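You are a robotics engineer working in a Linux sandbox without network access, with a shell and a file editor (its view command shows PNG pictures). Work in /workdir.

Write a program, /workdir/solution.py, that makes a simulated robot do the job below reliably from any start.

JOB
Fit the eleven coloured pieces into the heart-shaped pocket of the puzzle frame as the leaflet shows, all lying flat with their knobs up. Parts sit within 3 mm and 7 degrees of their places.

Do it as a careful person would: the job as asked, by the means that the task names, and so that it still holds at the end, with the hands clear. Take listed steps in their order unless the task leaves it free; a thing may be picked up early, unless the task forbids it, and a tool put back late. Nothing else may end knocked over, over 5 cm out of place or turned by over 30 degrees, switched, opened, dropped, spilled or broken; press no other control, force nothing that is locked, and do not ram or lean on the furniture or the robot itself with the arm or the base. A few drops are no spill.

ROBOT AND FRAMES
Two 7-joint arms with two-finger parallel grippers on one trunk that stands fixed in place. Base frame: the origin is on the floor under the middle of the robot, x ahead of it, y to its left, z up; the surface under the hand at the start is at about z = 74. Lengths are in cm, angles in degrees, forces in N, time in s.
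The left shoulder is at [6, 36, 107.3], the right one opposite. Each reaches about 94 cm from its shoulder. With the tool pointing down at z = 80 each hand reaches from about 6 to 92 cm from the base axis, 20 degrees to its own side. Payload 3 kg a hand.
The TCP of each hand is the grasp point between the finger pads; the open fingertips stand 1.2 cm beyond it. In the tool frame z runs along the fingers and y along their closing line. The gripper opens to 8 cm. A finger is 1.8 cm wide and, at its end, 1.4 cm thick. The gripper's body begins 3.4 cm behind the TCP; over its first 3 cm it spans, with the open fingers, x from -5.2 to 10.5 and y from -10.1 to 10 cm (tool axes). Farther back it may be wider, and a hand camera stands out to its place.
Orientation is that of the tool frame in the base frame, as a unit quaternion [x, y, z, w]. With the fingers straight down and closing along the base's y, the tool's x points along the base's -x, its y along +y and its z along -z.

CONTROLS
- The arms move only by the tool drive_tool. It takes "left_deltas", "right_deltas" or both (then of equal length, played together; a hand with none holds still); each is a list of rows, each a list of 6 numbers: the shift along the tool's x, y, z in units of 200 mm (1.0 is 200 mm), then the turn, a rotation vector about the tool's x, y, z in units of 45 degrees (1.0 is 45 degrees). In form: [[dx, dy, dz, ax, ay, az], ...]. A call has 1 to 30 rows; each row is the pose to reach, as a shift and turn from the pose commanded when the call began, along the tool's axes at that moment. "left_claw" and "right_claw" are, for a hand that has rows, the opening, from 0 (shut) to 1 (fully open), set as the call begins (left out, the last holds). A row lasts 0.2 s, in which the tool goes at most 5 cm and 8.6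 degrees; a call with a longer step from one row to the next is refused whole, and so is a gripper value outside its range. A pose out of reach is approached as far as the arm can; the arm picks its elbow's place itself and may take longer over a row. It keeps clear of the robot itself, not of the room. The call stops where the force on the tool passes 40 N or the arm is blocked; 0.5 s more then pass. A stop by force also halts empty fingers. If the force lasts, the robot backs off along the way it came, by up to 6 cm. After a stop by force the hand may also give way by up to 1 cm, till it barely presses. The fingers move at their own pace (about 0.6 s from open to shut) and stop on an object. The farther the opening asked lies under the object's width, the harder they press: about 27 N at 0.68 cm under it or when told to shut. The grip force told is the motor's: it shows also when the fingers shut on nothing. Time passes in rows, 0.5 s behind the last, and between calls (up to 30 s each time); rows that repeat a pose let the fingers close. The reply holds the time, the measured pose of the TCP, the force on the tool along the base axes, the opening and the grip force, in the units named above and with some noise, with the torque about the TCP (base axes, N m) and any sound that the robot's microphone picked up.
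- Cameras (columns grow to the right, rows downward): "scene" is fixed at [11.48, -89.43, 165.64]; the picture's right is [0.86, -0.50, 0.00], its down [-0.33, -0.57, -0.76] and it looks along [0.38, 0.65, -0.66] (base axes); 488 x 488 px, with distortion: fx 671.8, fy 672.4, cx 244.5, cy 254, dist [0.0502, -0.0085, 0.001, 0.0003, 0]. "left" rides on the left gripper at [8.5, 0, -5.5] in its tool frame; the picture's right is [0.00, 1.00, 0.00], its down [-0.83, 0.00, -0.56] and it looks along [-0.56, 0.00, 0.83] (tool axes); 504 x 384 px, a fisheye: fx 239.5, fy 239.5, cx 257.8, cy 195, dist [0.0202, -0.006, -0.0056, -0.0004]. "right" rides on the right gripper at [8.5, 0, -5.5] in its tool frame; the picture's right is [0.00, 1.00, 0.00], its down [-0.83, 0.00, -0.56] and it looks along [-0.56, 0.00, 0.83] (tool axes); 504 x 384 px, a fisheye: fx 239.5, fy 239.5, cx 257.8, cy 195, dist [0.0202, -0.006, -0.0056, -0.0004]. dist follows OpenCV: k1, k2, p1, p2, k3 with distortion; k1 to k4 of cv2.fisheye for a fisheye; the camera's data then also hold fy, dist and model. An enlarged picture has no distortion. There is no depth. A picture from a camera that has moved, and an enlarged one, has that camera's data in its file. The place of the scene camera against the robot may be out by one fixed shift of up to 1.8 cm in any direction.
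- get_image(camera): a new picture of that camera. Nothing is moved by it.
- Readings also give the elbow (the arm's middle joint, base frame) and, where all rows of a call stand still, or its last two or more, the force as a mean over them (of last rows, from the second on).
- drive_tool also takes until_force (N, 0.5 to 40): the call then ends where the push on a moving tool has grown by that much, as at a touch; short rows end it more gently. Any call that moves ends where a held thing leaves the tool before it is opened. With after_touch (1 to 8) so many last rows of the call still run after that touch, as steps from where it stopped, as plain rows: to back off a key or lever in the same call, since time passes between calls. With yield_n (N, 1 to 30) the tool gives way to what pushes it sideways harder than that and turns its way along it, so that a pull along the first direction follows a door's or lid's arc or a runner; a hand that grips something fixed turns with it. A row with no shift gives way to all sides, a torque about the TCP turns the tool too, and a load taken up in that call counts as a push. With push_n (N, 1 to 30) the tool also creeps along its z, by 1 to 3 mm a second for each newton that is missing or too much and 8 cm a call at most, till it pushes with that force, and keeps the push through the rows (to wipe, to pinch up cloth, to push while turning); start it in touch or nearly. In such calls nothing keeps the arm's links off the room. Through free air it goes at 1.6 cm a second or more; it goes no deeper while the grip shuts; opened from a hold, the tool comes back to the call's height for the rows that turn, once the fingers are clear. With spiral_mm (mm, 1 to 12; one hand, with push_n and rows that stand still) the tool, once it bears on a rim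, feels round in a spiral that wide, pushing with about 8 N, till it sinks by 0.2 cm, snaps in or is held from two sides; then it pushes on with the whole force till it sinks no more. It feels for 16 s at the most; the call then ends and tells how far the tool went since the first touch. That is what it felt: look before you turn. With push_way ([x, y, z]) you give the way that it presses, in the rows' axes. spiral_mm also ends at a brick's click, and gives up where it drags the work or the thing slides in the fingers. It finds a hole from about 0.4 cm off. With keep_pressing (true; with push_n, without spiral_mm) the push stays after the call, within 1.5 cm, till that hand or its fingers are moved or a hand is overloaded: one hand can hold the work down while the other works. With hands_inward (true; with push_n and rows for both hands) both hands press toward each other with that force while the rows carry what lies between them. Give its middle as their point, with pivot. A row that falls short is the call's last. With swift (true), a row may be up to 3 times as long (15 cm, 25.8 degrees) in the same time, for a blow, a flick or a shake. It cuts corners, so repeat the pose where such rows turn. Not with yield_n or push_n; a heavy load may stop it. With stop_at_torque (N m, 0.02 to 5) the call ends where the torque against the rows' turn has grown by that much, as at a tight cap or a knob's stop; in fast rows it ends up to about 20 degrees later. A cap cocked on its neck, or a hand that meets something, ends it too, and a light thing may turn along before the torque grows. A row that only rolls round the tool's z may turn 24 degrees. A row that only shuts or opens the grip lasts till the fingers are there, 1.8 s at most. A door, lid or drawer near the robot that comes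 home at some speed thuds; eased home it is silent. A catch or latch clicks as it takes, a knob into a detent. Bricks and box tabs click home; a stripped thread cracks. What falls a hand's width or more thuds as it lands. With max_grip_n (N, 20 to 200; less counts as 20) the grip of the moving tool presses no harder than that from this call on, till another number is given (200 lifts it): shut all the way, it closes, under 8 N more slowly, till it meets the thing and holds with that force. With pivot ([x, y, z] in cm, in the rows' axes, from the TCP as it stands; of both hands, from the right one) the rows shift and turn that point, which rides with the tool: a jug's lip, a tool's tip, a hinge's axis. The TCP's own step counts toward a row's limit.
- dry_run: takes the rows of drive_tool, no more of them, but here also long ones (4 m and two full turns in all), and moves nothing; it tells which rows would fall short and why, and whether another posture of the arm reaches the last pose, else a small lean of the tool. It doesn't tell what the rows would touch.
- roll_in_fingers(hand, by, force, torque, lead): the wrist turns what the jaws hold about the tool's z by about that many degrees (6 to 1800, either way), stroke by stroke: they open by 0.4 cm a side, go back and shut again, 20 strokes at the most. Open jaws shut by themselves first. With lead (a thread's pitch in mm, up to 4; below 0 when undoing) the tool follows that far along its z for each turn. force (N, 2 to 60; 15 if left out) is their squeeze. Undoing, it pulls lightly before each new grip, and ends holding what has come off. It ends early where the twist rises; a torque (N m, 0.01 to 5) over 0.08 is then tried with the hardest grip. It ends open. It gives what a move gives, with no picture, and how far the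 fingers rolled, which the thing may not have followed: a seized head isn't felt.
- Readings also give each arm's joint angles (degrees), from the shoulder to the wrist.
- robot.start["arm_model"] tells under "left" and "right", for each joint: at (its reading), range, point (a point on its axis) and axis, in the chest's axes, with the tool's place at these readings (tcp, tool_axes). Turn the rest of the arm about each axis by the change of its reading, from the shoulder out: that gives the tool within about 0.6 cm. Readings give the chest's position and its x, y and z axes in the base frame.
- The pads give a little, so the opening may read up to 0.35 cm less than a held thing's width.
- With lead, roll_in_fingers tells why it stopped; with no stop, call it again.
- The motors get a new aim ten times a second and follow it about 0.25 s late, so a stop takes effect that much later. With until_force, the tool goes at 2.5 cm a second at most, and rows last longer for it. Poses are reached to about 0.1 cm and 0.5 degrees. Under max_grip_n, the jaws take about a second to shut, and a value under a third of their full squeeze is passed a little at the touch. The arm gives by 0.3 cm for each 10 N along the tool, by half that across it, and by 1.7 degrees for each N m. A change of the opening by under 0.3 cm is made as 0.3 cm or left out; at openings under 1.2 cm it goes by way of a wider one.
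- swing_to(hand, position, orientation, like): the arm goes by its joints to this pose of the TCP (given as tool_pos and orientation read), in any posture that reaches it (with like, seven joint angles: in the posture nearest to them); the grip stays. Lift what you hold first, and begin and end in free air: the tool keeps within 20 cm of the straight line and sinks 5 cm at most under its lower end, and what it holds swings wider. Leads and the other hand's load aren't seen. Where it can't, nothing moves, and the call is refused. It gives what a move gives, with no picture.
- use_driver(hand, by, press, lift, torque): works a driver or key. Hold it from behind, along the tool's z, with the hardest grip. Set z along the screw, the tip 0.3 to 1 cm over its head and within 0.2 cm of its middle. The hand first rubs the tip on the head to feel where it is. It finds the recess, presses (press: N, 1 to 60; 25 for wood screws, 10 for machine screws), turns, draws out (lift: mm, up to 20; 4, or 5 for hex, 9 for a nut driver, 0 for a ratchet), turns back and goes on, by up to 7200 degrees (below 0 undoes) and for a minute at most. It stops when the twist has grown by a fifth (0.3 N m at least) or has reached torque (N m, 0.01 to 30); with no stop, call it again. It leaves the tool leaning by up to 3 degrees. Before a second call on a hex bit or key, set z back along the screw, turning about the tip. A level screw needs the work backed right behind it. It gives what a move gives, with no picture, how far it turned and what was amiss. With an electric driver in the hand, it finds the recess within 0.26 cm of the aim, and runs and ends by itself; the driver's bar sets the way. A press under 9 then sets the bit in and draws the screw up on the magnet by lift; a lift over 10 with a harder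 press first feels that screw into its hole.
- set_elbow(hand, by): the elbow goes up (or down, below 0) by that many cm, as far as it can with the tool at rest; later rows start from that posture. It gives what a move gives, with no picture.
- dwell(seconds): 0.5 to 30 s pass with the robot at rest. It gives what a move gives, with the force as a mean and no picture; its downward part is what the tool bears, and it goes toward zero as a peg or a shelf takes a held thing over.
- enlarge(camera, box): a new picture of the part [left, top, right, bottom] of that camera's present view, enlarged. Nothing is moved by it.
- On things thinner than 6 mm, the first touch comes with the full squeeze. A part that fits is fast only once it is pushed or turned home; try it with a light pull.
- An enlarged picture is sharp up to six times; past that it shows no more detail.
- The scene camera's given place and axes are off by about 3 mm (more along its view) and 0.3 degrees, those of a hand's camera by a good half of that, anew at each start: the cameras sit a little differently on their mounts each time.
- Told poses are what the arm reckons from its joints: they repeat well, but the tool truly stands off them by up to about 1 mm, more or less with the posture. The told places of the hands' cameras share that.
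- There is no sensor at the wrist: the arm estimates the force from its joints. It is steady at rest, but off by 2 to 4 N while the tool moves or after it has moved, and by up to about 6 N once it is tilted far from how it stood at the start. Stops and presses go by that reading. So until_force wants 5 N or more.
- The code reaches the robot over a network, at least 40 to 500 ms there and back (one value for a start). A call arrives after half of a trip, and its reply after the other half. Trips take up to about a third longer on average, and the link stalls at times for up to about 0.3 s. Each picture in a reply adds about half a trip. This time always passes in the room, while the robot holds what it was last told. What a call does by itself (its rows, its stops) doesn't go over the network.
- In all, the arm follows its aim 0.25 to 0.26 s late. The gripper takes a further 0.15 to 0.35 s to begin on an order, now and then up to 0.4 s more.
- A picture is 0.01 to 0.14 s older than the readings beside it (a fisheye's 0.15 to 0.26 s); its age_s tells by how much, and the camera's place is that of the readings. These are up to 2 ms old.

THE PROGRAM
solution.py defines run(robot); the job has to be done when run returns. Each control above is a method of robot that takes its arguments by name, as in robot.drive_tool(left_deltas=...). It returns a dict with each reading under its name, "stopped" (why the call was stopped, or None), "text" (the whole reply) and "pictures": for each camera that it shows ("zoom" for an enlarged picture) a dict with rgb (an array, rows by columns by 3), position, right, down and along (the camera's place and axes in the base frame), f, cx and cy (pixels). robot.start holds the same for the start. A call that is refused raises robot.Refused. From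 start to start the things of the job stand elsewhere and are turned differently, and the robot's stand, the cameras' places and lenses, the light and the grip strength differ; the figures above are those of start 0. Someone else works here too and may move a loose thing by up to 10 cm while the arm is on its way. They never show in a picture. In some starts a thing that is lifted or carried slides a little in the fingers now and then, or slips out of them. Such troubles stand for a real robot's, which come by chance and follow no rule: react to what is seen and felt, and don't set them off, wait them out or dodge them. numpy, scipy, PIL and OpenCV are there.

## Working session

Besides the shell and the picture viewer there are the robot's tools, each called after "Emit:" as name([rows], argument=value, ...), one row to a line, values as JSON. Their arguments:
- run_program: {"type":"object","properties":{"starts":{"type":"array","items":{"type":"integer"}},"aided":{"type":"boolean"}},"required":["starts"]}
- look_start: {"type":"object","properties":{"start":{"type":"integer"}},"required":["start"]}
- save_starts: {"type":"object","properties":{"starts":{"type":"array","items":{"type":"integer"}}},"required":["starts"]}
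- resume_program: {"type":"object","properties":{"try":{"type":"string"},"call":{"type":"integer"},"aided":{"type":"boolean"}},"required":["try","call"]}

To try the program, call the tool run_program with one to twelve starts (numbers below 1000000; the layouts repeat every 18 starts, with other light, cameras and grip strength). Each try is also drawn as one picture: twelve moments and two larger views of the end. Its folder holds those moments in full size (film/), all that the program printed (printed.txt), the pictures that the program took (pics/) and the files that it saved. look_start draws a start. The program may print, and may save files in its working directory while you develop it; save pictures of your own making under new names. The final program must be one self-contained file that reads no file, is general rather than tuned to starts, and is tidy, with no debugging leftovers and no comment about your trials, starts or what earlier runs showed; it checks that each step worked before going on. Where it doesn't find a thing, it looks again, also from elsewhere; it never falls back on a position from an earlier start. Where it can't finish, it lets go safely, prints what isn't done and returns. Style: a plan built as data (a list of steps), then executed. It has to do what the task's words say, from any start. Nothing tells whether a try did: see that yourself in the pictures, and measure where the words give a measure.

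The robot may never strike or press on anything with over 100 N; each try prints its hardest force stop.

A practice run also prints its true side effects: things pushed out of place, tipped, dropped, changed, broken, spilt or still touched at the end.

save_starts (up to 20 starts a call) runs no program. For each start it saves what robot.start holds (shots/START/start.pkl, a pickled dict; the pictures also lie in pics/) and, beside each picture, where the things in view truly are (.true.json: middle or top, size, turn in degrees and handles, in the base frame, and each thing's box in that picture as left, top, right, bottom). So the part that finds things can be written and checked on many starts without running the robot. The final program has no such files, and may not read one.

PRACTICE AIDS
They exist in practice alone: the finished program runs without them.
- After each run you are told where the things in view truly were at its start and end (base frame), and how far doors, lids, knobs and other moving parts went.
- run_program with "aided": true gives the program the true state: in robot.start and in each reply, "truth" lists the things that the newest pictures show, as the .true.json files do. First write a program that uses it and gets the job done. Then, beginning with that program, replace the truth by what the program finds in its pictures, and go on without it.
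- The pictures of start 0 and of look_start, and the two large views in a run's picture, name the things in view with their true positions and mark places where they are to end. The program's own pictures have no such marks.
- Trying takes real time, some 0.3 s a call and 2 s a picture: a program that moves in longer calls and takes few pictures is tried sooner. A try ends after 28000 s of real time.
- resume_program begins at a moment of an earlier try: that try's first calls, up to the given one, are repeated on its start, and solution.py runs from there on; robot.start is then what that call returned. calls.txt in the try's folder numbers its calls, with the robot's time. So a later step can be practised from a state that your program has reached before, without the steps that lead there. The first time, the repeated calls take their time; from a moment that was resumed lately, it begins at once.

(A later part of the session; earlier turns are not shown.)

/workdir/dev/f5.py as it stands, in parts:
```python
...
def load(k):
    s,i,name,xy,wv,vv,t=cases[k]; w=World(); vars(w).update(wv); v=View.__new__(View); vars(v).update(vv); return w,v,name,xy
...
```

View /workdir/runs/015_start16/film.png

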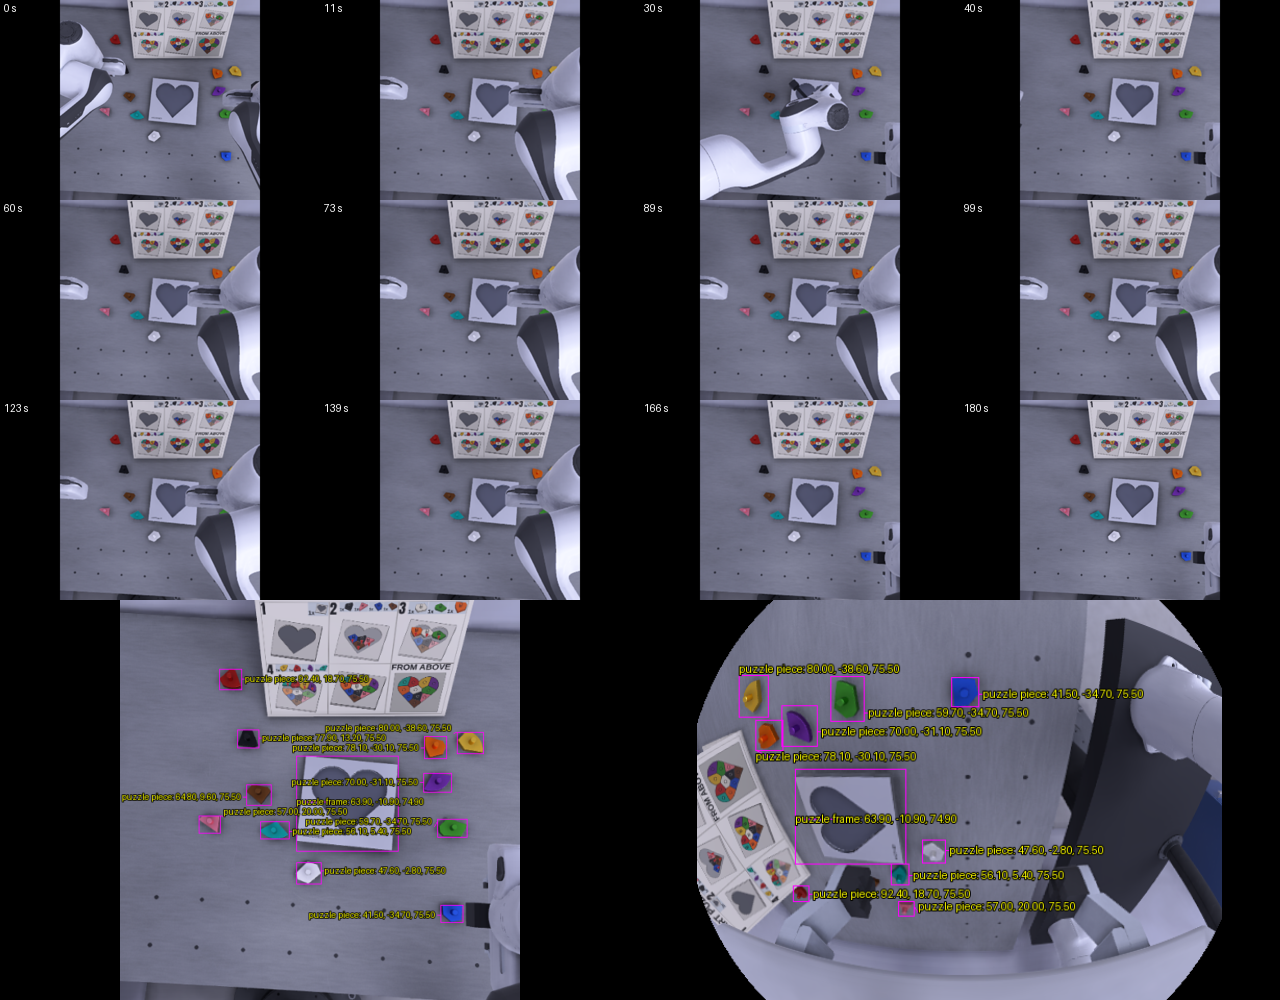

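```bash
cd /workdir/dev; grep -E "DROP|MISHAP|STOP|identify_fallen|pinch|best_fit|set_down" ../runs/015_start1/trace.txt | cut -c1-150 | head -48; cat > h2.py <<'E'
exec(open('lib.py').read())
for d in sorted(glob.glob('/workdir/runs/01[34]*')):
    L=pickle.load(open(d+'/log.pkl','rb')); o=[]
    for h,sd in (('left',1),('right',-1)):
        e=[(sd*r[h+'_elbow'][1],i,n,r[h+'_tool_pos']) for i,(n,k,r,_) in enumerate(L) if h+'_elbow' in r]; m=max(e); o.append('%s %.1f #%d %s %s'%(h,*m[:3],np.round(m[3])))
    print(d[-11:],o)
E
python3 h2.py
```

```text
  86.9 DROP brown 8.999999999624452 [ 0.01 -0.05]
  90.2 #53 MISHAP the brown piece isn't in the fingers as it should be
 117.4 #65 identify_fallen brown [67.38  4.95] [ 66.82   5.52  75.68 -87.15] lean 13.1 share 0.95
 150.3 #70 best_fit brown [ 66.77   5.58  75.7  -88.15] lean 16.1 share 0.87
 183.4 #84 set_down False
 251.9 DROP blue 11.999999999618149 [ 0.33 -0.12]
 256.0 #129 MISHAP the blue piece isn't in the fingers as it should be
 283.7 #141 identify_fallen blue [59.23 -6.06] [  59.01   -6.37   75.86 -133.65] lean 2.1 share 0.97
 368.7 DROP black 8.99999999976621 [  8.15 -23.24]
 372.2 #183 MISHAP the black piece isn't in the fingers as it should be
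 395.3 #195 identify_fallen black [60.51  3.03] [ 60.16   3.61  75.86 -52.06] lean 2.6 share 0.95
 489.1 DROP pink 11.99999999969011 [13.27 19.41]
 492.6 #240 MISHAP the pink piece isn't in the fingers as it should be
 520.2 #252 identify_fallen pink [74.92  5.15] [  74.06    6.19   77.65 -126.33] lean 137.2 share 0.98
 520.2 #253 choose_pinch pink left [ 73.24   5.42  78.66 -28.07  -0.     0.  ] 4.781857141878855
 551.5 #255 best_fit pink [  74.06    6.18   77.72 -126.43] lean 137.2 share 0.94
 560.5 #259 pinch pink pink 1.11
 587.3 #266 set_down True
 663.4 DROP orange 8.999999999806525 [-0.05 -0.13]
 667.0 #313 MISHAP the orange piece isn't in the fingers as it should be
 694.0 #325 identify_fallen orange [73.39 -2.85] [ 72.51  -2.25  77.69 -80.43] lean 137.1 share 0.93
 694.0 #326 choose_pinch orange right [ 72.56  -3.32  78.7  177.83  -0.     0.  ] 4.911799173029918
 724.6 #329 best_fit orange [ 72.45  -2.29  77.67 -80.58] lean 137.0 share 0.95
 731.2 #332 MISHAP the right hand stopped short (None)
 733.8 #333 MISHAP the right hand stopped short (None)
 763.5 #346 identify_fallen orange [ 83.64 -22.39] [ 78.72 -22.33  76.44  70.04] lean 76.0 share 0.65
 789.8 #349 identify_fallen orange [ 78.72 -22.33] [ 84.16 -14.77  75.83 -87.48] lean 80.8 share 0.49
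 815.9 #353 identify_fallen orange [72.51 -2.25] [ 82.57  -3.16  77.68 -76.5 ] lean 77.0 share 0.32
 845.7 #356 identify_fallen orange [61.8   5.12] [ 53.3    3.65  77.86 -79.95] lean 70.0 share 0.39
 872.2 #359 identify_fallen orange [61.69 -5.48] [ 67.53   2.14  77.83 -43.95] lean 75.3 share 0.14
 897.8 #362 identify_fallen orange [71.59 -5.59] [82.52 -9.4  77.53 78.25] lean 66.0 share 0.31
 927.9 #366 identify_fallen orange [71.7   5.01] [64.03  4.32 78.32 33.42] lean 91.9 share 0.28
 970.9 #376 identify_fallen orange [72.51 -2.25] [ 81.67  -1.07  77.44 -78.94] lean 52.4 share 0.25
 998.6 #380 identify_fallen orange [61.74  5.06] [  53.43    3.87   77.68 -140.91] lean 62.8 share 0.38
1024.3 #383 identify_fallen orange [61.63 -5.54] [64.35  3.61 77.75 54.91] lean 63.9 share 0.20
1049.1 #386 identify_fallen orange [71.53 -5.64] [  74.89  -17.08   77.65 -133.81] lean 70.5 share 0.24
1076.2 #389 identify_fallen orange [71.64  4.96] [63.88  4.15 78.79 32.99] lean 94.0 share 0.30
1123.2 #399 identify_fallen orange [72.51 -2.25] [  81.31   -2.37   77.91 -107.15] lean 52.6 share 0.52
1153.4 #403 identify_fallen orange [61.82  5.13] [  53.42    3.9    77.65 -140.49] lean 62.5 share 0.37
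1179.3 #406 identify_fallen orange [61.7  -5.47] [ 72.32  -1.22  77.39 152.61] lean 50.9 share 0.25
1206.8 #410 identify_fallen orange [71.6  -5.58] [82.02 -9.77 77.64 61.19] lean 56.4 share 0.26
1235.5 #414 identify_fallen orange [71.72  5.02] [63.93  4.07 78.8  34.16] lean 93.1 share 0.35
1277.0 #424 identify_fallen orange [72.51 -2.25] [  81.4    -2.85   77.92 -107.1 ] lean 54.5 share 0.50
1307.4 #428 identify_fallen orange [61.79  5.15] [  53.16    3.92   77.49 -113.65] lean 62.8 share 0.36
1335.5 #431 identify_fallen orange [61.67 -5.45] [64.48  3.73 77.72 54.84] lean 64.0 share 0.21
1362.2 #434 identify_fallen orange [71.57 -5.56] [81.64 -5.28 77.51 58.35] lean 51.7 share 0.29
1389.5 #437 identify_fallen orange [71.69  5.04] [ 64.08  -2.06  78.29 165.78] lean 81.9 share 0.27
1389.5 #437 MISHAP not found: orange
013_start36 ['left 37.1 #331 drive_tool [ 42.  29. 102.]', 'right 37.2 #325 swing_to [ 42. -29. 102.]']
013_start38 ['left 37.5 #269 drive_tool [58. 42. 77.]', 'right 38.6 #216 drive_tool [ 76. -42.  83.]']
013_start39 ['left 38.4 #257 drive_tool [86. 35. 83.]', 'right 38.8 #93 drive_tool [ 74. -26.  82.]']
013_start40 ['left 37.1 #361 swing_to [ 42.  29. 102.]', 'right 39.1 #234 drive_tool [ 63. -39.  77.]']
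013_start41 ['left 37.2 #279 swing_to [ 42.  29. 102.]', 'right 40.8 #314 drive_tool [ 75. -51.  77.]']
013_start43 ['left 41.5 #99 drive_tool [56. 42. 77.]', 'right 37.1 #377 swing_to [ 42. -29. 102.]']
013_start44 ['left 37.4 #98 swing_to [ 42.  29. 102.]', 'right 37.2 #299 drive_tool [ 42. -29. 102.]']
013_start45 ['left 37.2 #363 swing_to [ 42.  29. 102.]', 'right 37.3 #30 swing_to [ 42. -29. 102.]']
013_start46 ['left 37.2 #96 swing_to [ 42.  29. 102.]', 'right 41.3 #213 drive_tool [ 49. -51.  77.]']
013_start47 ['left 40.8 #48 drive_tool [93. 35. 83.]', 'right 38.0 #303 drive_tool [ 74. -37.  83.]']
013_start48 ['left 37.3 #124 swing_to [ 42.  29. 102.]', 'right 38.5 #75 drive_tool [ 76. -44.  77.]']
013_start49 ['left 38.7 #99 drive_tool [81. 45. 76.]', 'right 37.1 #369 swing_to [ 42. -29. 102.]']
/014_start1 ['left 37.1 #261 drive_tool [ 42.  29. 102.]', 'right 37.7 #144 swing_to [ 54. -22. 120.]']
014_start16 ['left 37.3 #124 drive_tool [ 42.  29. 102.]', 'right 36.9 #169 drive_tool [ 42. -29. 102.]']
014_start23 ['left 37.9 #199 swing_to [ 54.  22. 120.]', 'right 40.8 #556 drive_tool [ 75. -51.  77.]']
014_start24 ['left 37.0 #217 drive_tool [ 42.  29. 102.]', 'right 39.2 #115 drive_tool [ 66. -41.  77.]']
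014_start25 ['left 38.9 #264 drive_tool [ 54.  22. 120.]', 'right 37.1 #30 swing_to [ 42. -29. 102.]']
/014_start6 ['left 38.2 #162 drive_tool [ 54.  22. 120.]', 'right 42.4 #99 drive_tool [ 67. -41.  77.]']
```

```bash
cd /workdir; ls; ls dev src; wc -l src/*; cat dev/build.sh
```

```text
dev
pics
runs
shots
solution.py
src
start0
dev:
a.pkl
b.pkl
base.py
build.sh
col.py
drop_hook.py
e1.py
ed.py
ed1.py
ed2.py
ed3.py
ed4.py
ed5.py
ed6.py
ex2.py
ex3.py
ex4.py
ex5.py
ex6.py
ex7.py
f1.py
f2.py
f3.py
f4.py
f5.py
f6.py
f7.py
f8.py
fallen.pkl
fitframe.py
fitpieces.py
frameq.pkl
g1.py
g2.py
g3.py
g4.py
g5.py
good_013.py
h1.py
h2.py
handprof.py
layouts.py
leaf.npy
leaf.png
leaf.py
lib.py
lp.py
m0.png
m1.png
meas.py
mont.py
o1.txt
o2.txt
p1.py
p2.py
pieces.pkl
q.py
q1.py
replay.py
s1.npy
s1.py
s2.py
src_014
st.py
t.png
t2.png
tile.py
true.pkl
v1.py
v2.py
v3.py
v4.py

src:
a_data.py
b_geom.py
c_vision.py
d_survey.py
e_arm.py
f_world.py
g_job.py
z_dev.py
  105 src/a_data.py
  141 src/b_geom.py
  244 src/c_vision.py
   90 src/d_survey.py
  171 src/e_arm.py
  243 src/f_world.py
  596 src/g_job.py
   73 src/z_dev.py
 1663 total
#!/bin/bash
# build.sh [final|drop]
cd /workdir/src
if [ "$1" = final ]; then cat [a-y]_*.py > ../solution.py; else cat [a-z]_*.py > ../solution.py; fi
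if [ -n "$1" ] && [ "$1" != final ]; then cat ../dev/$1_hook.py >> ../solution.py; fi
python3 -m py_compile ../solution.py && rm -rf ../__pycache__
```

```bash
cd /workdir; cat src/a_data.py src/b_geom.py src/e_arm.py
```

```text
"""Fit the eleven knobbed pieces into the heart-shaped pocket of the puzzle frame.

Lengths are in cm and angles in degrees. A pose is a 4 x 4 matrix. An aim is a place for a
tool, (x, y, z, yaw, tilt, roll): with all angles 0 it points down and its camera is on the
robot's side; a tilt points the fingers toward the camera's side and a roll lifts one of them.
A solid is a convex body, given by its planes. The frame has its origin under its middle and y
toward the lobes of the heart; a piece has its origin under its knob and, in its place, the
frame's axes.
"""
from collections import namedtuple
from contextlib import suppress
from itertools import product

import cv2
import numpy as np
from numpy.linalg import inv, norm
from scipy.ndimage import gaussian_filter1d, map_coordinates
from scipy.spatial.transform import Rotation

PLAN = [
    ("survey",),
    ("calibrate", "left"),
    ("calibrate", "right"),
    # Step 2 of the leaflet
    ("fit", "brown"),
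    ("fit", "blue"),
    ("fit", "black"),
    ("fit", "pink"),
    # Step 3 of the leaflet
    ("fit", "orange"),
    ("fit", "white"),
    ("fit", "green"),
    # Step 4 of the leaflet
    ("fit", "purple"),
    ("fit", "teal"),
    ("fit", "yellow"),
    ("fit", "red"),
    ("check",),
    ("withdraw",),
]

# ------------------------------------------------------------------------------- The puzzle

# colour: red, green and blue as multiples of the table's. home: the knob's place in the frame.
# snug: the shift and turn from there that leave most room for the pieces that follow.
Piece = namedtuple("Piece", "colour home snug outline")
PIECES = {
    "brown": Piece((0.62, 0.36, 0.17), (-0.217, -4.954), (0.0, -0.09, 0.0), [
        (2.764, 0.092), (2.204, 0.965), (-1.327, 2.072), (-2.812, 0.620), (0.217, -2.685)]),
    "blue": Piece((0.23, 0.44, 1.14), (-3.409, -1.604), (0.0, -0.09, 0.0), [
        (0.315, -2.660), (1.804, -1.204), (1.813, 0.998), (0.037, 2.348), (-2.610, 0.530)]),
    "black": Piece((0.17, 0.17, 0.20), (0.578, -1.549), (-0.05, -0.10, 0.0), [
        (-2.078, 0.935), (-2.087, -1.244), (1.399, -2.337), (1.835, 1.512), (1.211, 2.378)]),
    "pink": Piece((1.34, 0.72, 0.79), (3.610, -2.026), (-0.04, -0.11, -0.4), [
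        (2.633, 1.196), (-1.106, 1.944), (-1.543, -1.911), (-0.997, -2.763)]),
    "orange": Piece((1.48, 0.60, 0.13), (-5.861, 1.770), (0.02, -0.11, 0.0), [
        (-0.223, -2.773), (2.442, -0.943), (2.355, 1.100), (1.382, 2.004), (-2.678, 1.628),
        (-2.597, 0.725), (-2.200, -0.375), (-1.534, -1.342)]),
    "white": Piece((1.58, 1.57, 1.50), (-0.854, 1.768), (-0.02, -0.07, 0.0), [
        (-2.556, 1.089), (-2.469, -0.941), (-0.687, -2.296), (2.613, -0.847), (2.715, 0.534),
        (0.835, 2.215)]),
    "green": Piece((0.38, 0.93, 0.27), (4.753, 1.347), (-0.05, -0.13, 0.8), [
        (3.369, 0.216), (-0.516, 2.376), (-2.797, 0.947), (-2.900, -0.444), (-2.264, -1.328),
        (1.565, -2.094), (2.641, -0.919), (3.308, 0.048)]),
    "purple": Piece((0.65, 0.29, 0.88), (6.429, 4.791), (0.07, -0.07, -1.1), [
        (-1.568, 3.212), (-2.142, -0.987), (1.725, -3.137), (2.029, -2.296), (2.133, -1.132),
        (1.937, 0.022), (1.455, 1.087), (0.718, 1.995), (-0.227, 2.685)]),
    "teal": Piece((0.11, 1.00, 0.90), (-6.046, 5.565), (-0.06, -0.06, 0.0), [
        (-2.545, -2.076), (1.542, -1.698), (2.157, 2.483), (0.932, 2.339), (-0.157, 1.911),
        (-1.101, 1.221), (-1.839, 0.313), (-2.321, -0.752)]),
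    "yellow": Piece((1.41, 1.09, 0.34), (2.439, 5.380), (0.03, -0.09, 0.0), [
        (-2.393, 0.376), (-2.399, -1.321), (-0.524, -2.998), (1.753, -1.573), (2.319, 2.566),
        (1.514, 2.661), (0.355, 2.498), (-0.723, 2.045), (-1.651, 1.334)]),
    "red": Piece((1.16, 0.20, 0.18), (-2.362, 5.390), (0.0, 0.0, 0.0), [
        (-1.435, 2.628), (-2.049, -1.549), (-1.085, -2.445), (2.306, -1.319), (2.313, 0.370),
        (1.574, 1.323), (0.646, 2.035), (-0.433, 2.487)]),
}
THICKNESS, KNOB_TOP, KNOB_RADIUS = 1.2, 3.0, 0.65
BEVEL = 0.04  # A piece's edges show this far from its faces.

BORDER = np.array([(-10.6, -9.9), (10.6, -9.9), (10.6, 9.9), (-10.6, 9.9)])
LOBE = [(7.459, 0.376), (8.135, 1.357), (8.539, 2.477), (8.645, 3.663), (8.446, 4.837),
        (7.955, 5.922), (7.204, 6.846), (6.243, 7.549), (5.135, 7.985), (3.952, 8.124),
        (2.773, 7.957), (1.674, 7.497), (0.730, 6.772)]
CUSP = (0.0, 5.831)
HEART = np.array([(0.0, -7.761), *LOBE, CUSP, *[(-x, y) for x, y in LOBE[::-1]]])
NOTCH = np.array([CUSP, LOBE[-1], (-LOBE[-1][0], LOBE[-1][1])])  # The rim's point between the lobes.
RIM, FLOOR = 1.87, 1.1  # Heights of the frame's top and of the pocket's floor.

# The leaflet is a tent; its origin is the middle of its front foot, x runs to its back.
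LEAFLET_WIDTH, LEAFLET_SECTION = 42.0, [(0.0, 0.0), (19.3, 0.0), (15.3, 26.5)]
TABLE = 74.0

# -------------------------------------------------------------------------------- The robot

SHOULDER = np.array([6.0, 36.0, 107.3])  # The left one.
UPPER_ARM, FOREARM, WRIST_OFFSET, TOOL_LENGTH = 32.66, 39.28, 8.8, 20.7
CAMERA = np.array([[0, -0.826, -0.5636, 8.5], [1, 0, 0, 0], [0, -0.5636, 0.826, -5.5],
                   [0, 0, 0, 1]])
# Boxes (x from, to, y from, to, z from, to) in the tool frame; a finger's y is from its pad.
FINGER = [(-0.9, 0.9, 0.0, 1.45, -0.6, 1.2), (-1.0, 1.0, 0.0, 2.0, -1.5, -0.6),
          (-1.1, 1.1, 0.5, 2.8, -2.3, -1.5), (-1.3, 1.3, 1.0, 3.9, -3.4, -2.3)]
HAND = [(-2.2, 2.2, -10.1, 10.1, -6.0, -3.4), (-2.8, 2.8, -10.1, 10.1, -11.0, -6.0),
        (-5.2, -3.0, -1.7, 1.7, -8.2, -4.4), (2.8, 10.9, -1.7, 1.7, -9.0, -4.8),
        (-4.4, 4.4, -8.7, 4.4, -15.0, -11.0), (-5.0, 5.0, -5.0, 5.0, -29.0, -15.0)]


# --------------------------------------------------------------------------------- Geometry

def pose(*numbers):
    """The pose for x, y, z, yaw, pitch and roll (0 where left out); arrays give many poses."""
    values = np.stack(np.broadcast_arrays(*numbers, *[0.0] * (6 - len(numbers))), -1)
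    turns = Rotation.from_euler("ZYX", values[..., 3:].reshape(-1, 3), degrees=True)
    poses = np.zeros(values.shape[:-1] + (4, 4))
    poses[..., :3, :3] = turns.as_matrix().reshape(values.shape[:-1] + (3, 3))
    poses[..., :3, 3] = values[..., :3]
    poses[..., 3, 3] = 1
    return poses


def place_of(body):
    """The x, y, z and yaw of a pose."""
    return np.r_[body[:3, 3], np.degrees(np.arctan2(body[1, 0], body[0, 0]))]


def lean_of(body):
    """The angle between a pose's z and the vertical."""
    return np.degrees(np.arccos(np.clip(body[2, 2], -1, 1)))


def carry(body, points):
    """Points of a body, in the frame that its pose (or each of many) is given in."""
    return points @ body[..., :3, :3].swapaxes(-1, -2) + body[..., None, :3, 3]


def wrap(angle):
    return (angle + 180) % 360 - 180


def unit(vectors):
    return vectors / (norm(vectors, axis=-1, keepdims=True) + 1e-9)


def at_height(xy, z):
    return np.column_stack([xy, np.broadcast_to(z, len(xy))])


def circle(radius, count):
    angles = np.linspace(0, 2 * np.pi, count, endpoint=False)
    return radius * np.column_stack([np.cos(angles), np.sin(angles)])


def grid(*axes):
    """All combinations of the values on the axes, one in each row."""
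    return np.stack(np.meshgrid(*axes, indexing="ij"), -1).reshape(-1, len(axes)).astype(float)


def outward(outline):
    """The outward normals of the sides of counter-clockwise outlines."""
    along = unit(np.roll(outline, -1, axis=-2) - outline)
    return along[..., ::-1] * (1, -1)


def depth_in(outline, xy):
    """How far points lie inside an outline; below 0 outside."""
    sides = np.roll(outline, -1, axis=0) - outline
    rays = xy[..., None, :] - outline
    share = np.clip((rays * sides).sum(-1) / (sides ** 2).sum(-1), 0, 1)
    distance = norm(rays - share[..., None] * sides, axis=-1).min(-1)
    bearings = np.degrees(np.arctan2(rays[..., 1], rays[..., 0]))
    winding = wrap(np.roll(bearings, -1, axis=-1) - bearings).sum(-1)
    return np.where(np.abs(winding) > 180, distance, -distance)


def gap_between(first, second):
    """The gap between convex outlines; below 0 where they overlap."""
    def beyond(own, other):
        normals = outward(own)
        nearest = (normals @ other.swapaxes(-1, -2)).min(-1)
        return (nearest - (normals * own).sum(-1)).max(-1)
    return np.maximum(beyond(first, second), beyond(second, first))


def prism(outline, bottom, top):
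    outline = np.array(outline, float)
    normals = outward(outline)
    walls = np.column_stack([at_height(normals, 0), -(normals * outline).sum(1)])
    return np.vstack([walls, (0, 0, -1, bottom), (0, 0, 1, -top)])


def block(box):
    x0, x1, y0, y1, z0, z1 = box
    return prism([(x0, y0), (x1, y0), (x1, y1), (x0, y1)], z0, z1)


def skin(box, spacing):
    """Points all over the faces of a box."""
    low, high = np.reshape(box, (3, 2)).T
    points = grid(*[np.linspace(a, b, int((b - a) / spacing) + 2) for a, b in zip(low, high)])
    return points[((points == low) | (points == high)).any(1)]


def distance_to(solid, points):
    """A lower bound of the distance from points to a solid; below 0 inside it."""
    return (points @ solid[:, :3].T + solid[:, 3]).max(-1)


def hidden(eye, points, solids, margin=0.0):
    """Which points the solids, grown by a margin, hide from the eye."""
    result = np.zeros(len(points), bool)
    for solid in solids:
        start = solid[:, :3] @ eye + solid[:, 3] - margin
        end = points @ solid[:, :3].T + solid[:, 3] - margin
        crossing = start / np.where(start == end, 1e-9, start - end)
        enters = np.where(end <= start, crossing, 0).max(1).clip(0)
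        leaves = np.where(end > start, crossing, 1).min(1).clip(None, 1)
        result |= enters < leaves
    return result


def finger_boxes(opening):
    half = opening / 2
    return [(x0, x1, *sorted((side * (half + y0), side * (half + y1))), z0, z1)
            for x0, x1, y0, y1, z0, z1 in FINGER for side in (-1, 1)]


def body_solid(name, body):
    return prism(PIECES[name].outline, BEVEL, THICKNESS - BEVEL) @ inv(body)


KNOB = prism(circle(KNOB_RADIUS, 12), THICKNESS, KNOB_TOP)
KNOB_CORNERS = np.vstack([at_height(circle(KNOB_RADIUS, 12), z) for z in (THICKNESS, KNOB_TOP)])


def knob_solid(body):
    return KNOB @ inv(body)


def corners_of(name):
    """The corners of a piece without its knob, in its own frame."""
    return np.vstack([at_height(np.array(PIECES[name].outline), z) for z in (0, THICKNESS)])


def leaflet_solid(body):
    tent = prism(LEAFLET_SECTION, -LEAFLET_WIDTH / 2, LEAFLET_WIDTH / 2)
    return tent @ inv(body @ pose(0, 0, 0, 0, 0, 90))


# ------------------------------------------------------------------------------------- Arms

class Mishap(Exception):
    """Something went otherwise than planned; the step may be tried again."""


def tool_pose(aims):
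    x, y, z, yaw, tilt, roll = np.moveaxis(aims, -1, 0)
    return pose(x, y, z, yaw, 180 + tilt, roll)


def above(aim, height):
    return aim + (0, 0, height, 0, 0, 0)


def in_rows(start, tools):
    """Poses as rows of drive_tool, for a tool that is commanded to the pose start."""
    moves = inv(start) @ tools
    turns = Rotation.from_matrix(moves[:, :3, :3]).as_rotvec(degrees=True)
    for k in range(1, len(turns)):
        if norm(turns[k] - turns[k - 1]) > 180:  # The turn goes on past half a circle.
            turns[k] -= 360 * unit(turns[k])
    return np.hstack([moves[:, :3, 3] / 20, turns / 45]).tolist()


def between(waypoints, step, turn=8.0):
    """Aims along waypoints, at most a step and a turn apart, easing in and out."""
    legs = np.diff(waypoints, axis=0)
    sizes = np.maximum(norm(legs[:, :3], axis=1) / step, norm(legs[:, 3:], axis=1) / turn)
    marks = np.r_[0, np.cumsum(sizes + 1e-6)]
    count = int(marks[-1]) + 3
    speeds = np.minimum(3, np.minimum(np.arange(1, count + 1), np.arange(count, 0, -1)))
    times = np.cumsum(speeds) / speeds.sum() * marks[-1]
    return np.column_stack([np.interp(times, marks, values) for values in np.transpose(waypoints)])


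class Arm:
    """One arm with its gripper and camera."""

    def __init__(self, robot, name):
        self.robot, self.name = robot, name
        self.side = 1 if name == "left" else -1
        self.shoulder = SHOULDER * (1, self.side, 1)
        self.lens = robot.start["pictures"][name]
        self.mount_error = np.eye(4)
        self.reading = robot.start
        self.command = self.tool
        self.stalled = False  # Whether a move has fallen short in the present posture.

    @property
    def tool(self):
        """The measured pose of the tool."""
        tool = pose(*self.reading[self.name + "_tool_pos"])
        tool[:3, :3] = Rotation.from_quat(self.reading[self.name + "_orientation"]).as_matrix()
        return tool

    @property
    def opening(self):
        return self.reading[self.name + "_grip_width"]

    @property
    def aim(self):
        return self.aim_for(self.command)

    def aim_for(self, tools):
        """The aims for tool poses, with the yaw that the last joint can take."""
        x, y, z = np.moveaxis(tools[..., :3, 3], -1, 0)
        middle = np.degrees(np.arctan2(y - self.shoulder[1], x - self.shoulder[0])) - 45 * self.side
        yaw = np.degrees(np.arctan2(-tools[..., 1, 0], -tools[..., 0, 0]))
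        tilt = np.degrees(np.arcsin(tools[..., 2, 0].clip(-1, 1)))
        roll = np.degrees(np.arctan2(-tools[..., 2, 1], -tools[..., 2, 2]))
        return np.stack([x, y, z, middle + wrap(yaw - middle), tilt, roll], -1)

    def own(self, aim):
        """This arm's version of an aim that is given for the left one."""
        return np.multiply(aim, (1, self.side, 1, self.side, 1, self.side), dtype=float)

    def strain(self, tools):
        """How near to its limits the arm is at tool poses: 0 is at ease, inf out of reach."""
        across, sideways, fingers, place = np.moveaxis(tools[..., :3, :], -1, 0)
        flange = place - TOOL_LENGTH * fingers - self.shoulder
        out = unit(flange - fingers * (flange * fingers).sum(-1, keepdims=True))
        wrist = flange - WRIST_OFFSET * out
        span = norm(wrist, axis=-1)
        corner = (span ** 2 + FOREARM ** 2 - UPPER_ARM ** 2) / (2 * span * FOREARM)
        slope = np.arccos(corner.clip(-1, 1)) - np.arcsin(wrist[..., 2] / span) + np.radians(12)
        forearm = unit(wrist * (1, 1, 0)) * np.cos(slope)[..., None]
        forearm[..., 2] = -np.sin(slope)
        bend = np.degrees(np.arctan2((forearm * out).sum(-1), (forearm * fingers).sum(-1)))
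        skew = np.degrees(np.arcsin((forearm * np.cross(fingers, out)).sum(-1)))
        roll = np.degrees(np.arctan2(-(out * sideways).sum(-1), -(out * across).sum(-1)))
        twist = np.abs(wrap(self.side * roll + 45)) + np.abs(skew)
        cost = (((np.abs(span - 46) - 18).clip(0) / 4) ** 2 + ((twist - 110).clip(0) / 30) ** 2
                + ((20 + np.abs(skew) - bend).clip(0) / 20) ** 2)
        able = ((span > 24) & (span < 71.6) & (twist < 154) & (bend > -22) & (bend < 150)
                & (self.side * place[..., 1] > -20))
        return np.where(able, cost, np.inf)

    def could_reach(self, waypoints):
        """Whether the robot itself finds that the tool can pass through these aims."""
        aims = [self.aim]
        for waypoint in waypoints:
            count = int(abs(waypoint[3] - aims[-1][3]) / 60) + 1
            aims.extend(np.linspace(aims[-1], waypoint, count + 1)[1:])
        rows = in_rows(self.command, tool_pose(np.array(aims[1:])))
        try:
            reply = self.robot.dry_run(**{self.name + "_deltas": rows})
        except self.robot.Refused:
            return False
        return not any("would fall short" in key for key in reply)

    def follow(self, tools, opening=None, **options):
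        """Drive through poses, one for each row."""
        if opening is not None:
            options[self.name + "_claw"] = opening / 8
        for first in range(0, len(tools), 30):
            part = np.array(tools[first:first + 30])
            options[self.name + "_deltas"] = in_rows(self.command, part)
            self.arrive(self.robot.drive_tool(**options), part[-1])

    def arrive(self, reply, goal):
        """Take in the reply to a move; a stop on the way is a mishap."""
        self.reading, self.command = reply, goal
        if reply["stopped"] or np.abs((goal - self.tool) * (8, 8, 8, 1)).max() > 1.0:
            self.command, self.stalled = self.tool, not reply["stopped"]
            raise Mishap(f"the {self.name} hand stopped short ({reply['stopped']})")

    def move(self, *waypoints, step=4.5, **options):
        aims = between([self.aim, *waypoints], step)
        self.follow(tool_pose(np.array([*aims, aims[-1]])), **options)

    def lift_to(self, z):
        """Go straight up, with the tool turned as it is."""
        if self.command[2, 3] < z - 0.3:
            climb = between([np.zeros(3), (0, 0, z - self.command[2, 3])], 1.5)
            self.follow(pose(*climb.T) @ self.command)

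    def swing(self, aim, joints):
        """Go to an aim by the joints, into the posture that is nearest to these angles."""
        goal = tool_pose(aim)
        turn = Rotation.from_matrix(goal[:3, :3]).as_quat()
        self.arrive(self.robot.swing_to(hand=self.name, position=aim[:3].tolist(),
                                        orientation=turn.tolist(), like=list(joints)), goal)
        self.stalled = False

    def raise_elbow(self):
        """Bring the elbow back over the arm's line if it has wandered to a side."""
        line = unit(self.command[:2, 3] - self.shoulder[:2])
        elbow = self.reading[self.name + "_elbow"] - self.shoulder
        if abs(line[0] * elbow[1] - line[1] * elbow[0]) > 6:
            self.reading = self.robot.set_elbow(hand=self.name, by=15)

    def set_fingers(self, opening):
        self.follow([self.command], opening)

    def photograph(self):
        picture = self.robot.get_image(camera=self.name)["pictures"][self.name]
        return View(picture, self.mount_error, self.opening)

    def zoom(self, middle, radius):
        """An enlarged view of a level disc."""
        disc = middle + at_height(circle(radius, 24), 0)
        pixels = project(self.lens, carry(inv(self.tool @ CAMERA @ self.mount_error), disc))
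        size = np.array(self.lens["rgb"].shape[1::-1])
        half = np.clip(np.ptp(pixels, axis=0).max() / 2, 24, size.min() / 2 - 20)
        centre = np.clip((pixels.min(0) + pixels.max(0)) / 2, half, size - half)
        box = [int(value) for value in (*(centre - half), *(centre + half))]
        picture = self.robot.enlarge(camera=self.name, box=box)["pictures"]["zoom"]
        return View(picture, self.mount_error, self.opening)
```

```bash
cd /workdir; cat src/f_world.py
```

```text
# ------------------------------------------------------------------------- What stands where

WIDE, NARROW = 3.2, 2.2  # Openings for taking a knob and for letting go among other knobs.
HAND_SKIN = np.vstack([skin(box, 1.3) for box in HAND])
UNBOUND = (0.4, 0.4, 0.8, 5, 8, 8)  # How far off a guess at a fallen piece's pose may be.
TIPPED = 60  # A piece that leans more than this is pinched, not taken by its knob.
LAYING_ROLL = 35  # A pinched piece is let go this far from upright.
PLAY = 0.03  # The gap between the visible edges of two things that touch.


def knob_grasps():
    """Tool poses that take a knob with the fingertips just over the piece, in its frame."""
    yaw, tilt = grid(range(0, 360, 5), [0, 8, 15, 22, 29, 35, 40, 45]).T
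    sine, cosine = np.sin(np.radians(tilt)), np.cos(np.radians(tilt))
    height = THICKNESS + 0.25 + 1.2 * cosine + 0.9 * sine
    return pose(0, 0, 0, yaw) @ pose(0.6 * sine, 0, height, 0, 180 + tilt)


def pinches(name, body):
    """Tool poses that take a tipped piece by the part over its knob, their costs and the opening."""
    outline = along_sides(PIECES[name].outline, 0.2, np.zeros(3))[0]
    points = carry(body, np.vstack([KNOB_CORNERS, at_height(outline, 0), at_height(outline, THICKNESS)]))
    level = points[:len(KNOB_CORNERS) // 2, 2].max() + 0.25
    heading = pose(0, 0, 0, np.degrees(np.arctan2(body[1, 2], body[0, 2])))
    along, across, _ = carry(inv(heading), points[points[:, 2] > level - 0.3]).T
    yaw, tilt, aside, higher = grid([-90, 90], range(0, 46, 9), [-0.7, 0, 0.7], [0, 0.4]).T
    height = level + higher + 1.2 * np.cos(np.radians(tilt)) + 0.9 * np.sin(np.radians(tilt))
    tools = pose((along.min() + along.max()) / 2, across.mean() + aside, height, yaw, 180 + tilt)
    return heading @ tools, 2 * np.abs(aside) + 6 * higher, min(8, np.ptp(along) + 1.8)


def laying_for(side, opening):
    """The tool pose that lets a pinched piece fall flat at the origin.

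    The side (1 or -1) tells toward which end of the tool's y the knob points.
    """
    sine, cosine = np.sin(np.radians(LAYING_ROLL)), np.cos(np.radians(LAYING_ROLL))
    height = 0.35 + 1.2 * cosine + (opening / 2 + 1.45) * sine
    return pose(0, 0, height, 0, 180, -side * LAYING_ROLL)


GRASPS = knob_grasps()
# Tool poses from which the camera sees the origin well.
VANTAGES = pose(0, 0, 0, *grid(range(0, 360, 30), range(180, 221, 10)).T) @ pose(0, 0, -17)
# Turns that are spread evenly over all that a fallen piece can take.
TUMBLES = (pose(0, 0, 0, 137.5 * np.arange(140), np.degrees(np.arccos(np.linspace(1, -1, 140))))
           @ pose(0, 0, 0, np.arange(0, 360, 15))[:, None]).reshape(-1, 4, 4)


def home_of(name):
    """A piece's pose in the frame, as the leaflet shows it."""
    return pose(*PIECES[name].home, FLOOR)


def error_of(name, body):
    """The shift (x, y) and the turn from a piece's place to a pose in the frame."""
    return place_of(inv(home_of(name)) @ body)[[0, 1, 3]]


def is_level(body):
    return lean_of(body) < 0.5


def acceptable(error):
    return norm(error[:2]) < 0.26 and abs(error[2]) < 5


def outline_of(name, body):
    return carry(body, at_height(np.array(PIECES[name].outline), 0))[..., :2]


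class World:
    """What is known of the things on the table, and what is measured of them in views."""

    def __init__(self):
        self.table = TABLE
        self.frame = self.leaflet = None
        self.loose = {}  # Poses in the base frame.
        self.seated = {}  # Poses in the puzzle frame.
        self.sides = (-np.inf, np.inf)  # The hands keep between these values of y.

    def pieces(self, but=None):
        seated = {name: self.frame @ body for name, body in self.seated.items()}
        return {name: body for name, body in {**self.loose, **seated}.items() if name != but}

    @property
    def cruise(self):
        """The tool's height at which a held piece clears all knobs."""
        bases = [body[2, 3] for body in self.loose.values()]
        return max([self.table + FLOOR, *bases]) + KNOB_TOP + 4.5

    def on_frame(self, body):
        return depth_in(BORDER, (inv(self.frame) @ body)[:2, 3]) > 0

    def set_table(self, z):
        self.loose = {name: pose(0, 0, z - self.table) @ body for name, body in self.loose.items()}
        self.table = z

    def set_sides(self):
        """Keep the hands near the stretch of the table where the pieces first lay."""
        sideways = [body[1, 3] for body in self.loose.values()] + [-28, 28]
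        if not self.seated:
            self.sides = (min(sideways) - 17, max(sideways) + 17)

    def enter(self, name, body):
        """Take note of a piece that was found in any pose."""
        x, y, z, yaw = place_of(body)
        ground = min((0, FLOOR, RIM, FLOOR + THICKNESS), key=lambda up: abs(self.table + up - z))
        if lean_of(body) < (3 if ground else 8):
            body = pose(x, y, self.table + ground, yaw)
        local = inv(self.frame) @ body
        if is_level(body) and ground == FLOOR and acceptable(error_of(name, local)):
            self.seated[name] = pose(*local[:2, 3], FLOOR, place_of(local)[3])
        else:
            self.loose[name] = body

    def frame_solid(self):
        return prism(BORDER, 0, RIM) @ inv(self.frame)

    def leeway(self, tools, opening, name=None, over_frame=False):
        """How far the hand, at each of these poses, is from all things but the named piece."""
        fingers = [skin(box, 0.6) for box in finger_boxes(opening)]
        points = carry(tools, np.vstack([HAND_SKIN, *fingers]))
        gaps = np.minimum(points[..., 1] - self.sides[0], self.sides[1] - points[..., 1])
        gaps = np.minimum(gaps, points[..., 2] - self.table)
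        if self.leaflet is not None:
            gaps = np.minimum(gaps, distance_to(leaflet_solid(self.leaflet), points) - 0.7)
        low = points[..., 2] < self.cruise - 2
        if low.any():
            solids = [knob_solid(body) for body in self.pieces(but=name).values()]
            solids += [] if over_frame else [self.frame_solid()]
            gaps[low] = np.min([gaps[low], *(distance_to(s, points[low]) for s in solids)], axis=0)
        return gaps.min(-1)

    def cost(self, arm, tools, opening, name=None, over_frame=False):
        """How awkward tool poses are; inf where they won't do."""
        slants = np.abs(arm.aim_for(tools)[:, 4:])
        costs = arm.strain(tools) + slants @ (0.1, 0.3)
        costs[slants.max(1) > 50] = np.inf
        able = np.isfinite(costs)
        if able.any():
            leeway = self.leeway(tools[able], opening, name, over_frame)
            costs[able] += np.where(leeway > 0.2, 5 * (1.2 - leeway).clip(0) ** 2, np.inf)
        return costs

    def route(self, arm, start, goal):
        """Waypoints at a safe height from one aim to another, or None if there are none."""
        ends = np.array([start, goal])
        ends[:, 2] = ends[:, 2].clip(self.cruise)
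        reach = ends[:, :2] - arm.shoulder[:2]
        best, least = None, np.inf
        for detour, limit in enumerate((100, 78, 70, 62)):
            inner = ends.copy()
            inner[:, :2] -= unit(reach) * (norm(reach, axis=1, keepdims=True) - limit).clip(0)
            inner[:, 4] *= limit > 75
            waypoints = [ends[0], *inner, ends[1]]
            tools = tool_pose(between(waypoints, 3.0))
            cost = arm.strain(tools)[2:].max() + detour
            if cost < least:
                leeway = self.leeway(tools, WIDE)
                if leeway.min() > min(leeway[0], leeway[-1]) - 0.3 or leeway.min() > 1.5:
                    best, least = waypoints, cost
        return best

    def free_spots(self, name):
        """Places on the table with room for a piece."""
        spots = at_height(grid(np.arange(40, 86, 2.5), np.arange(-40, 41, 2.5)), self.table)
        room = np.minimum(distance_to(self.frame_solid(), spots) - 6.5,
                          distance_to(leaflet_solid(self.leaflet), spots) - 9)
        for body in self.pieces(but=name).values():
            room = np.minimum(room, norm(spots - body[:3, 3], axis=1) - 8.5)
        return spots[room > 0]

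    def ways_in(self, name):
        """Where to lower a piece into the pocket and where to slide it then, in the frame."""
        shifts = np.arange(-0.26, 0.27, 0.02)
        moves = grid(shifts, shifts, np.arange(-2, 2.1, 0.5))
        bodies = home_of(name) @ pose(*moves[:, :2].T, 0, moves[:, 2])
        outlines = outline_of(name, bodies)
        room = np.minimum(depth_in(HEART, outlines).min(1), gap_between(outlines, NOTCH))
        for other, body in self.seated.items():
            room = np.minimum(room, gap_between(outlines, outline_of(other, body)))
        room -= PLAY
        detour = norm((moves - PIECES[name].snug) * (1, 1, 0.05), axis=1)
        entry = np.argmax(room.clip(None, 0.16) - 0.05 * detour)
        seat = np.argmin(detour + 10 * (-room).clip(0))
        return bodies[entry], bodies[seat], room[entry]

    def visible(self, view, edges, body, name, others):
        """The edges of a body that neither the hand, the frame nor other pieces hide."""
        points = carry(body, edges.points)
        near = {other: at for other, at in others.items()
                if other != name and norm(points - at[:3, 3], axis=1).min(initial=99) < 9}
        kept = view.shows(points)
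        kept &= ~hidden(view.eye, points, [body_solid(*item) for item in near.items()])
        kept &= ~hidden(view.eye, points, [knob_solid(at) for at in near.values()], 0.12)
        if name is not None:
            local, eye = carry(inv(self.frame), points), view.eye_from(self.frame)
            on_top = local + (eye - local) * (RIM - local[:, 2:]) / (eye[2] - local[:, 2:])
            kept &= ((local[:, 2] > RIM) | (depth_in(BORDER, on_top[:, :2]) < 0)
                     | (depth_in(HEART, on_top[:, :2]) > 0.05))
        return edges.only(kept)

    def edges_of(self, view, name, body, held=None):
        """The visible edges of a piece, or of the frame if there is no name."""
        eye = view.eye_from(body)
        edges = frame_edges(eye) if name is None else piece_edges(name, eye)
        return self.visible(view, edges, body, name, {**self.pieces(), **(held or {})})

    def refine(self, view, name, body, spread, reaches, held=None):
        """A body's pose fitted to a view, and the share of its visible edges that fit."""
        edges = self.edges_of(view, name, body, held)
        change, share = fit_edges([view], [edges], lambda numbers: [body @ pose(*numbers)],
                                  spread, reaches)
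        return body @ pose(*change), share

    def best_fit(self, view, name, guesses, spread, reaches):
        """The pose of a piece that fits a view best, from guesses, and how well it fits."""
        fits = []
        for body in guesses:
            body, _ = self.refine(view, name, body, spread, reaches)
            body, share = self.refine(view, name, body, np.multiply(spread, 0.5), (3, 2, 2))
            in_sight = (self.edges_of(view, name, body).weights.sum()
                        / piece_edges(name, view.eye_from(body)).weights.sum())
            fits.append((body, share * min(1, in_sight / 0.8)))
        return max(fits, key=lambda fit: fit[1])

    def identify(self, view, name, place):
        """The best fit of a piece that lies level near a place."""
        guesses = pose(*place, np.arange(0, 360, 5))
        ranked = view.rank([(body, self.edges_of(view, name, body)) for body in guesses], 0.22)
        give = 0.06 * (view.eye[2] < self.table + 25)  # Only a near view tells the height.
        return self.best_fit(view, name, ranked[:5], (0.3, 0.3, give, 4), (8, 5, 3))

    def identify_fallen(self, view, name, xy):
        """The best fit of a piece that lies any way up near xy."""
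        ground = self.table + 1.5 * self.on_frame(pose(*xy, self.table))
        lowest = carry(TUMBLES, np.vstack([corners_of(name), KNOB_CORNERS]))[..., 2].min(1)
        guesses = [(body, piece_edges(name, view.eye_from(body)))
                   for body in pose(*xy, ground - lowest) @ TUMBLES]
        return self.best_fit(view, name, view.rank(guesses, 0.35, name)[:60], UNBOUND, (12, 8, 5, 3))
```

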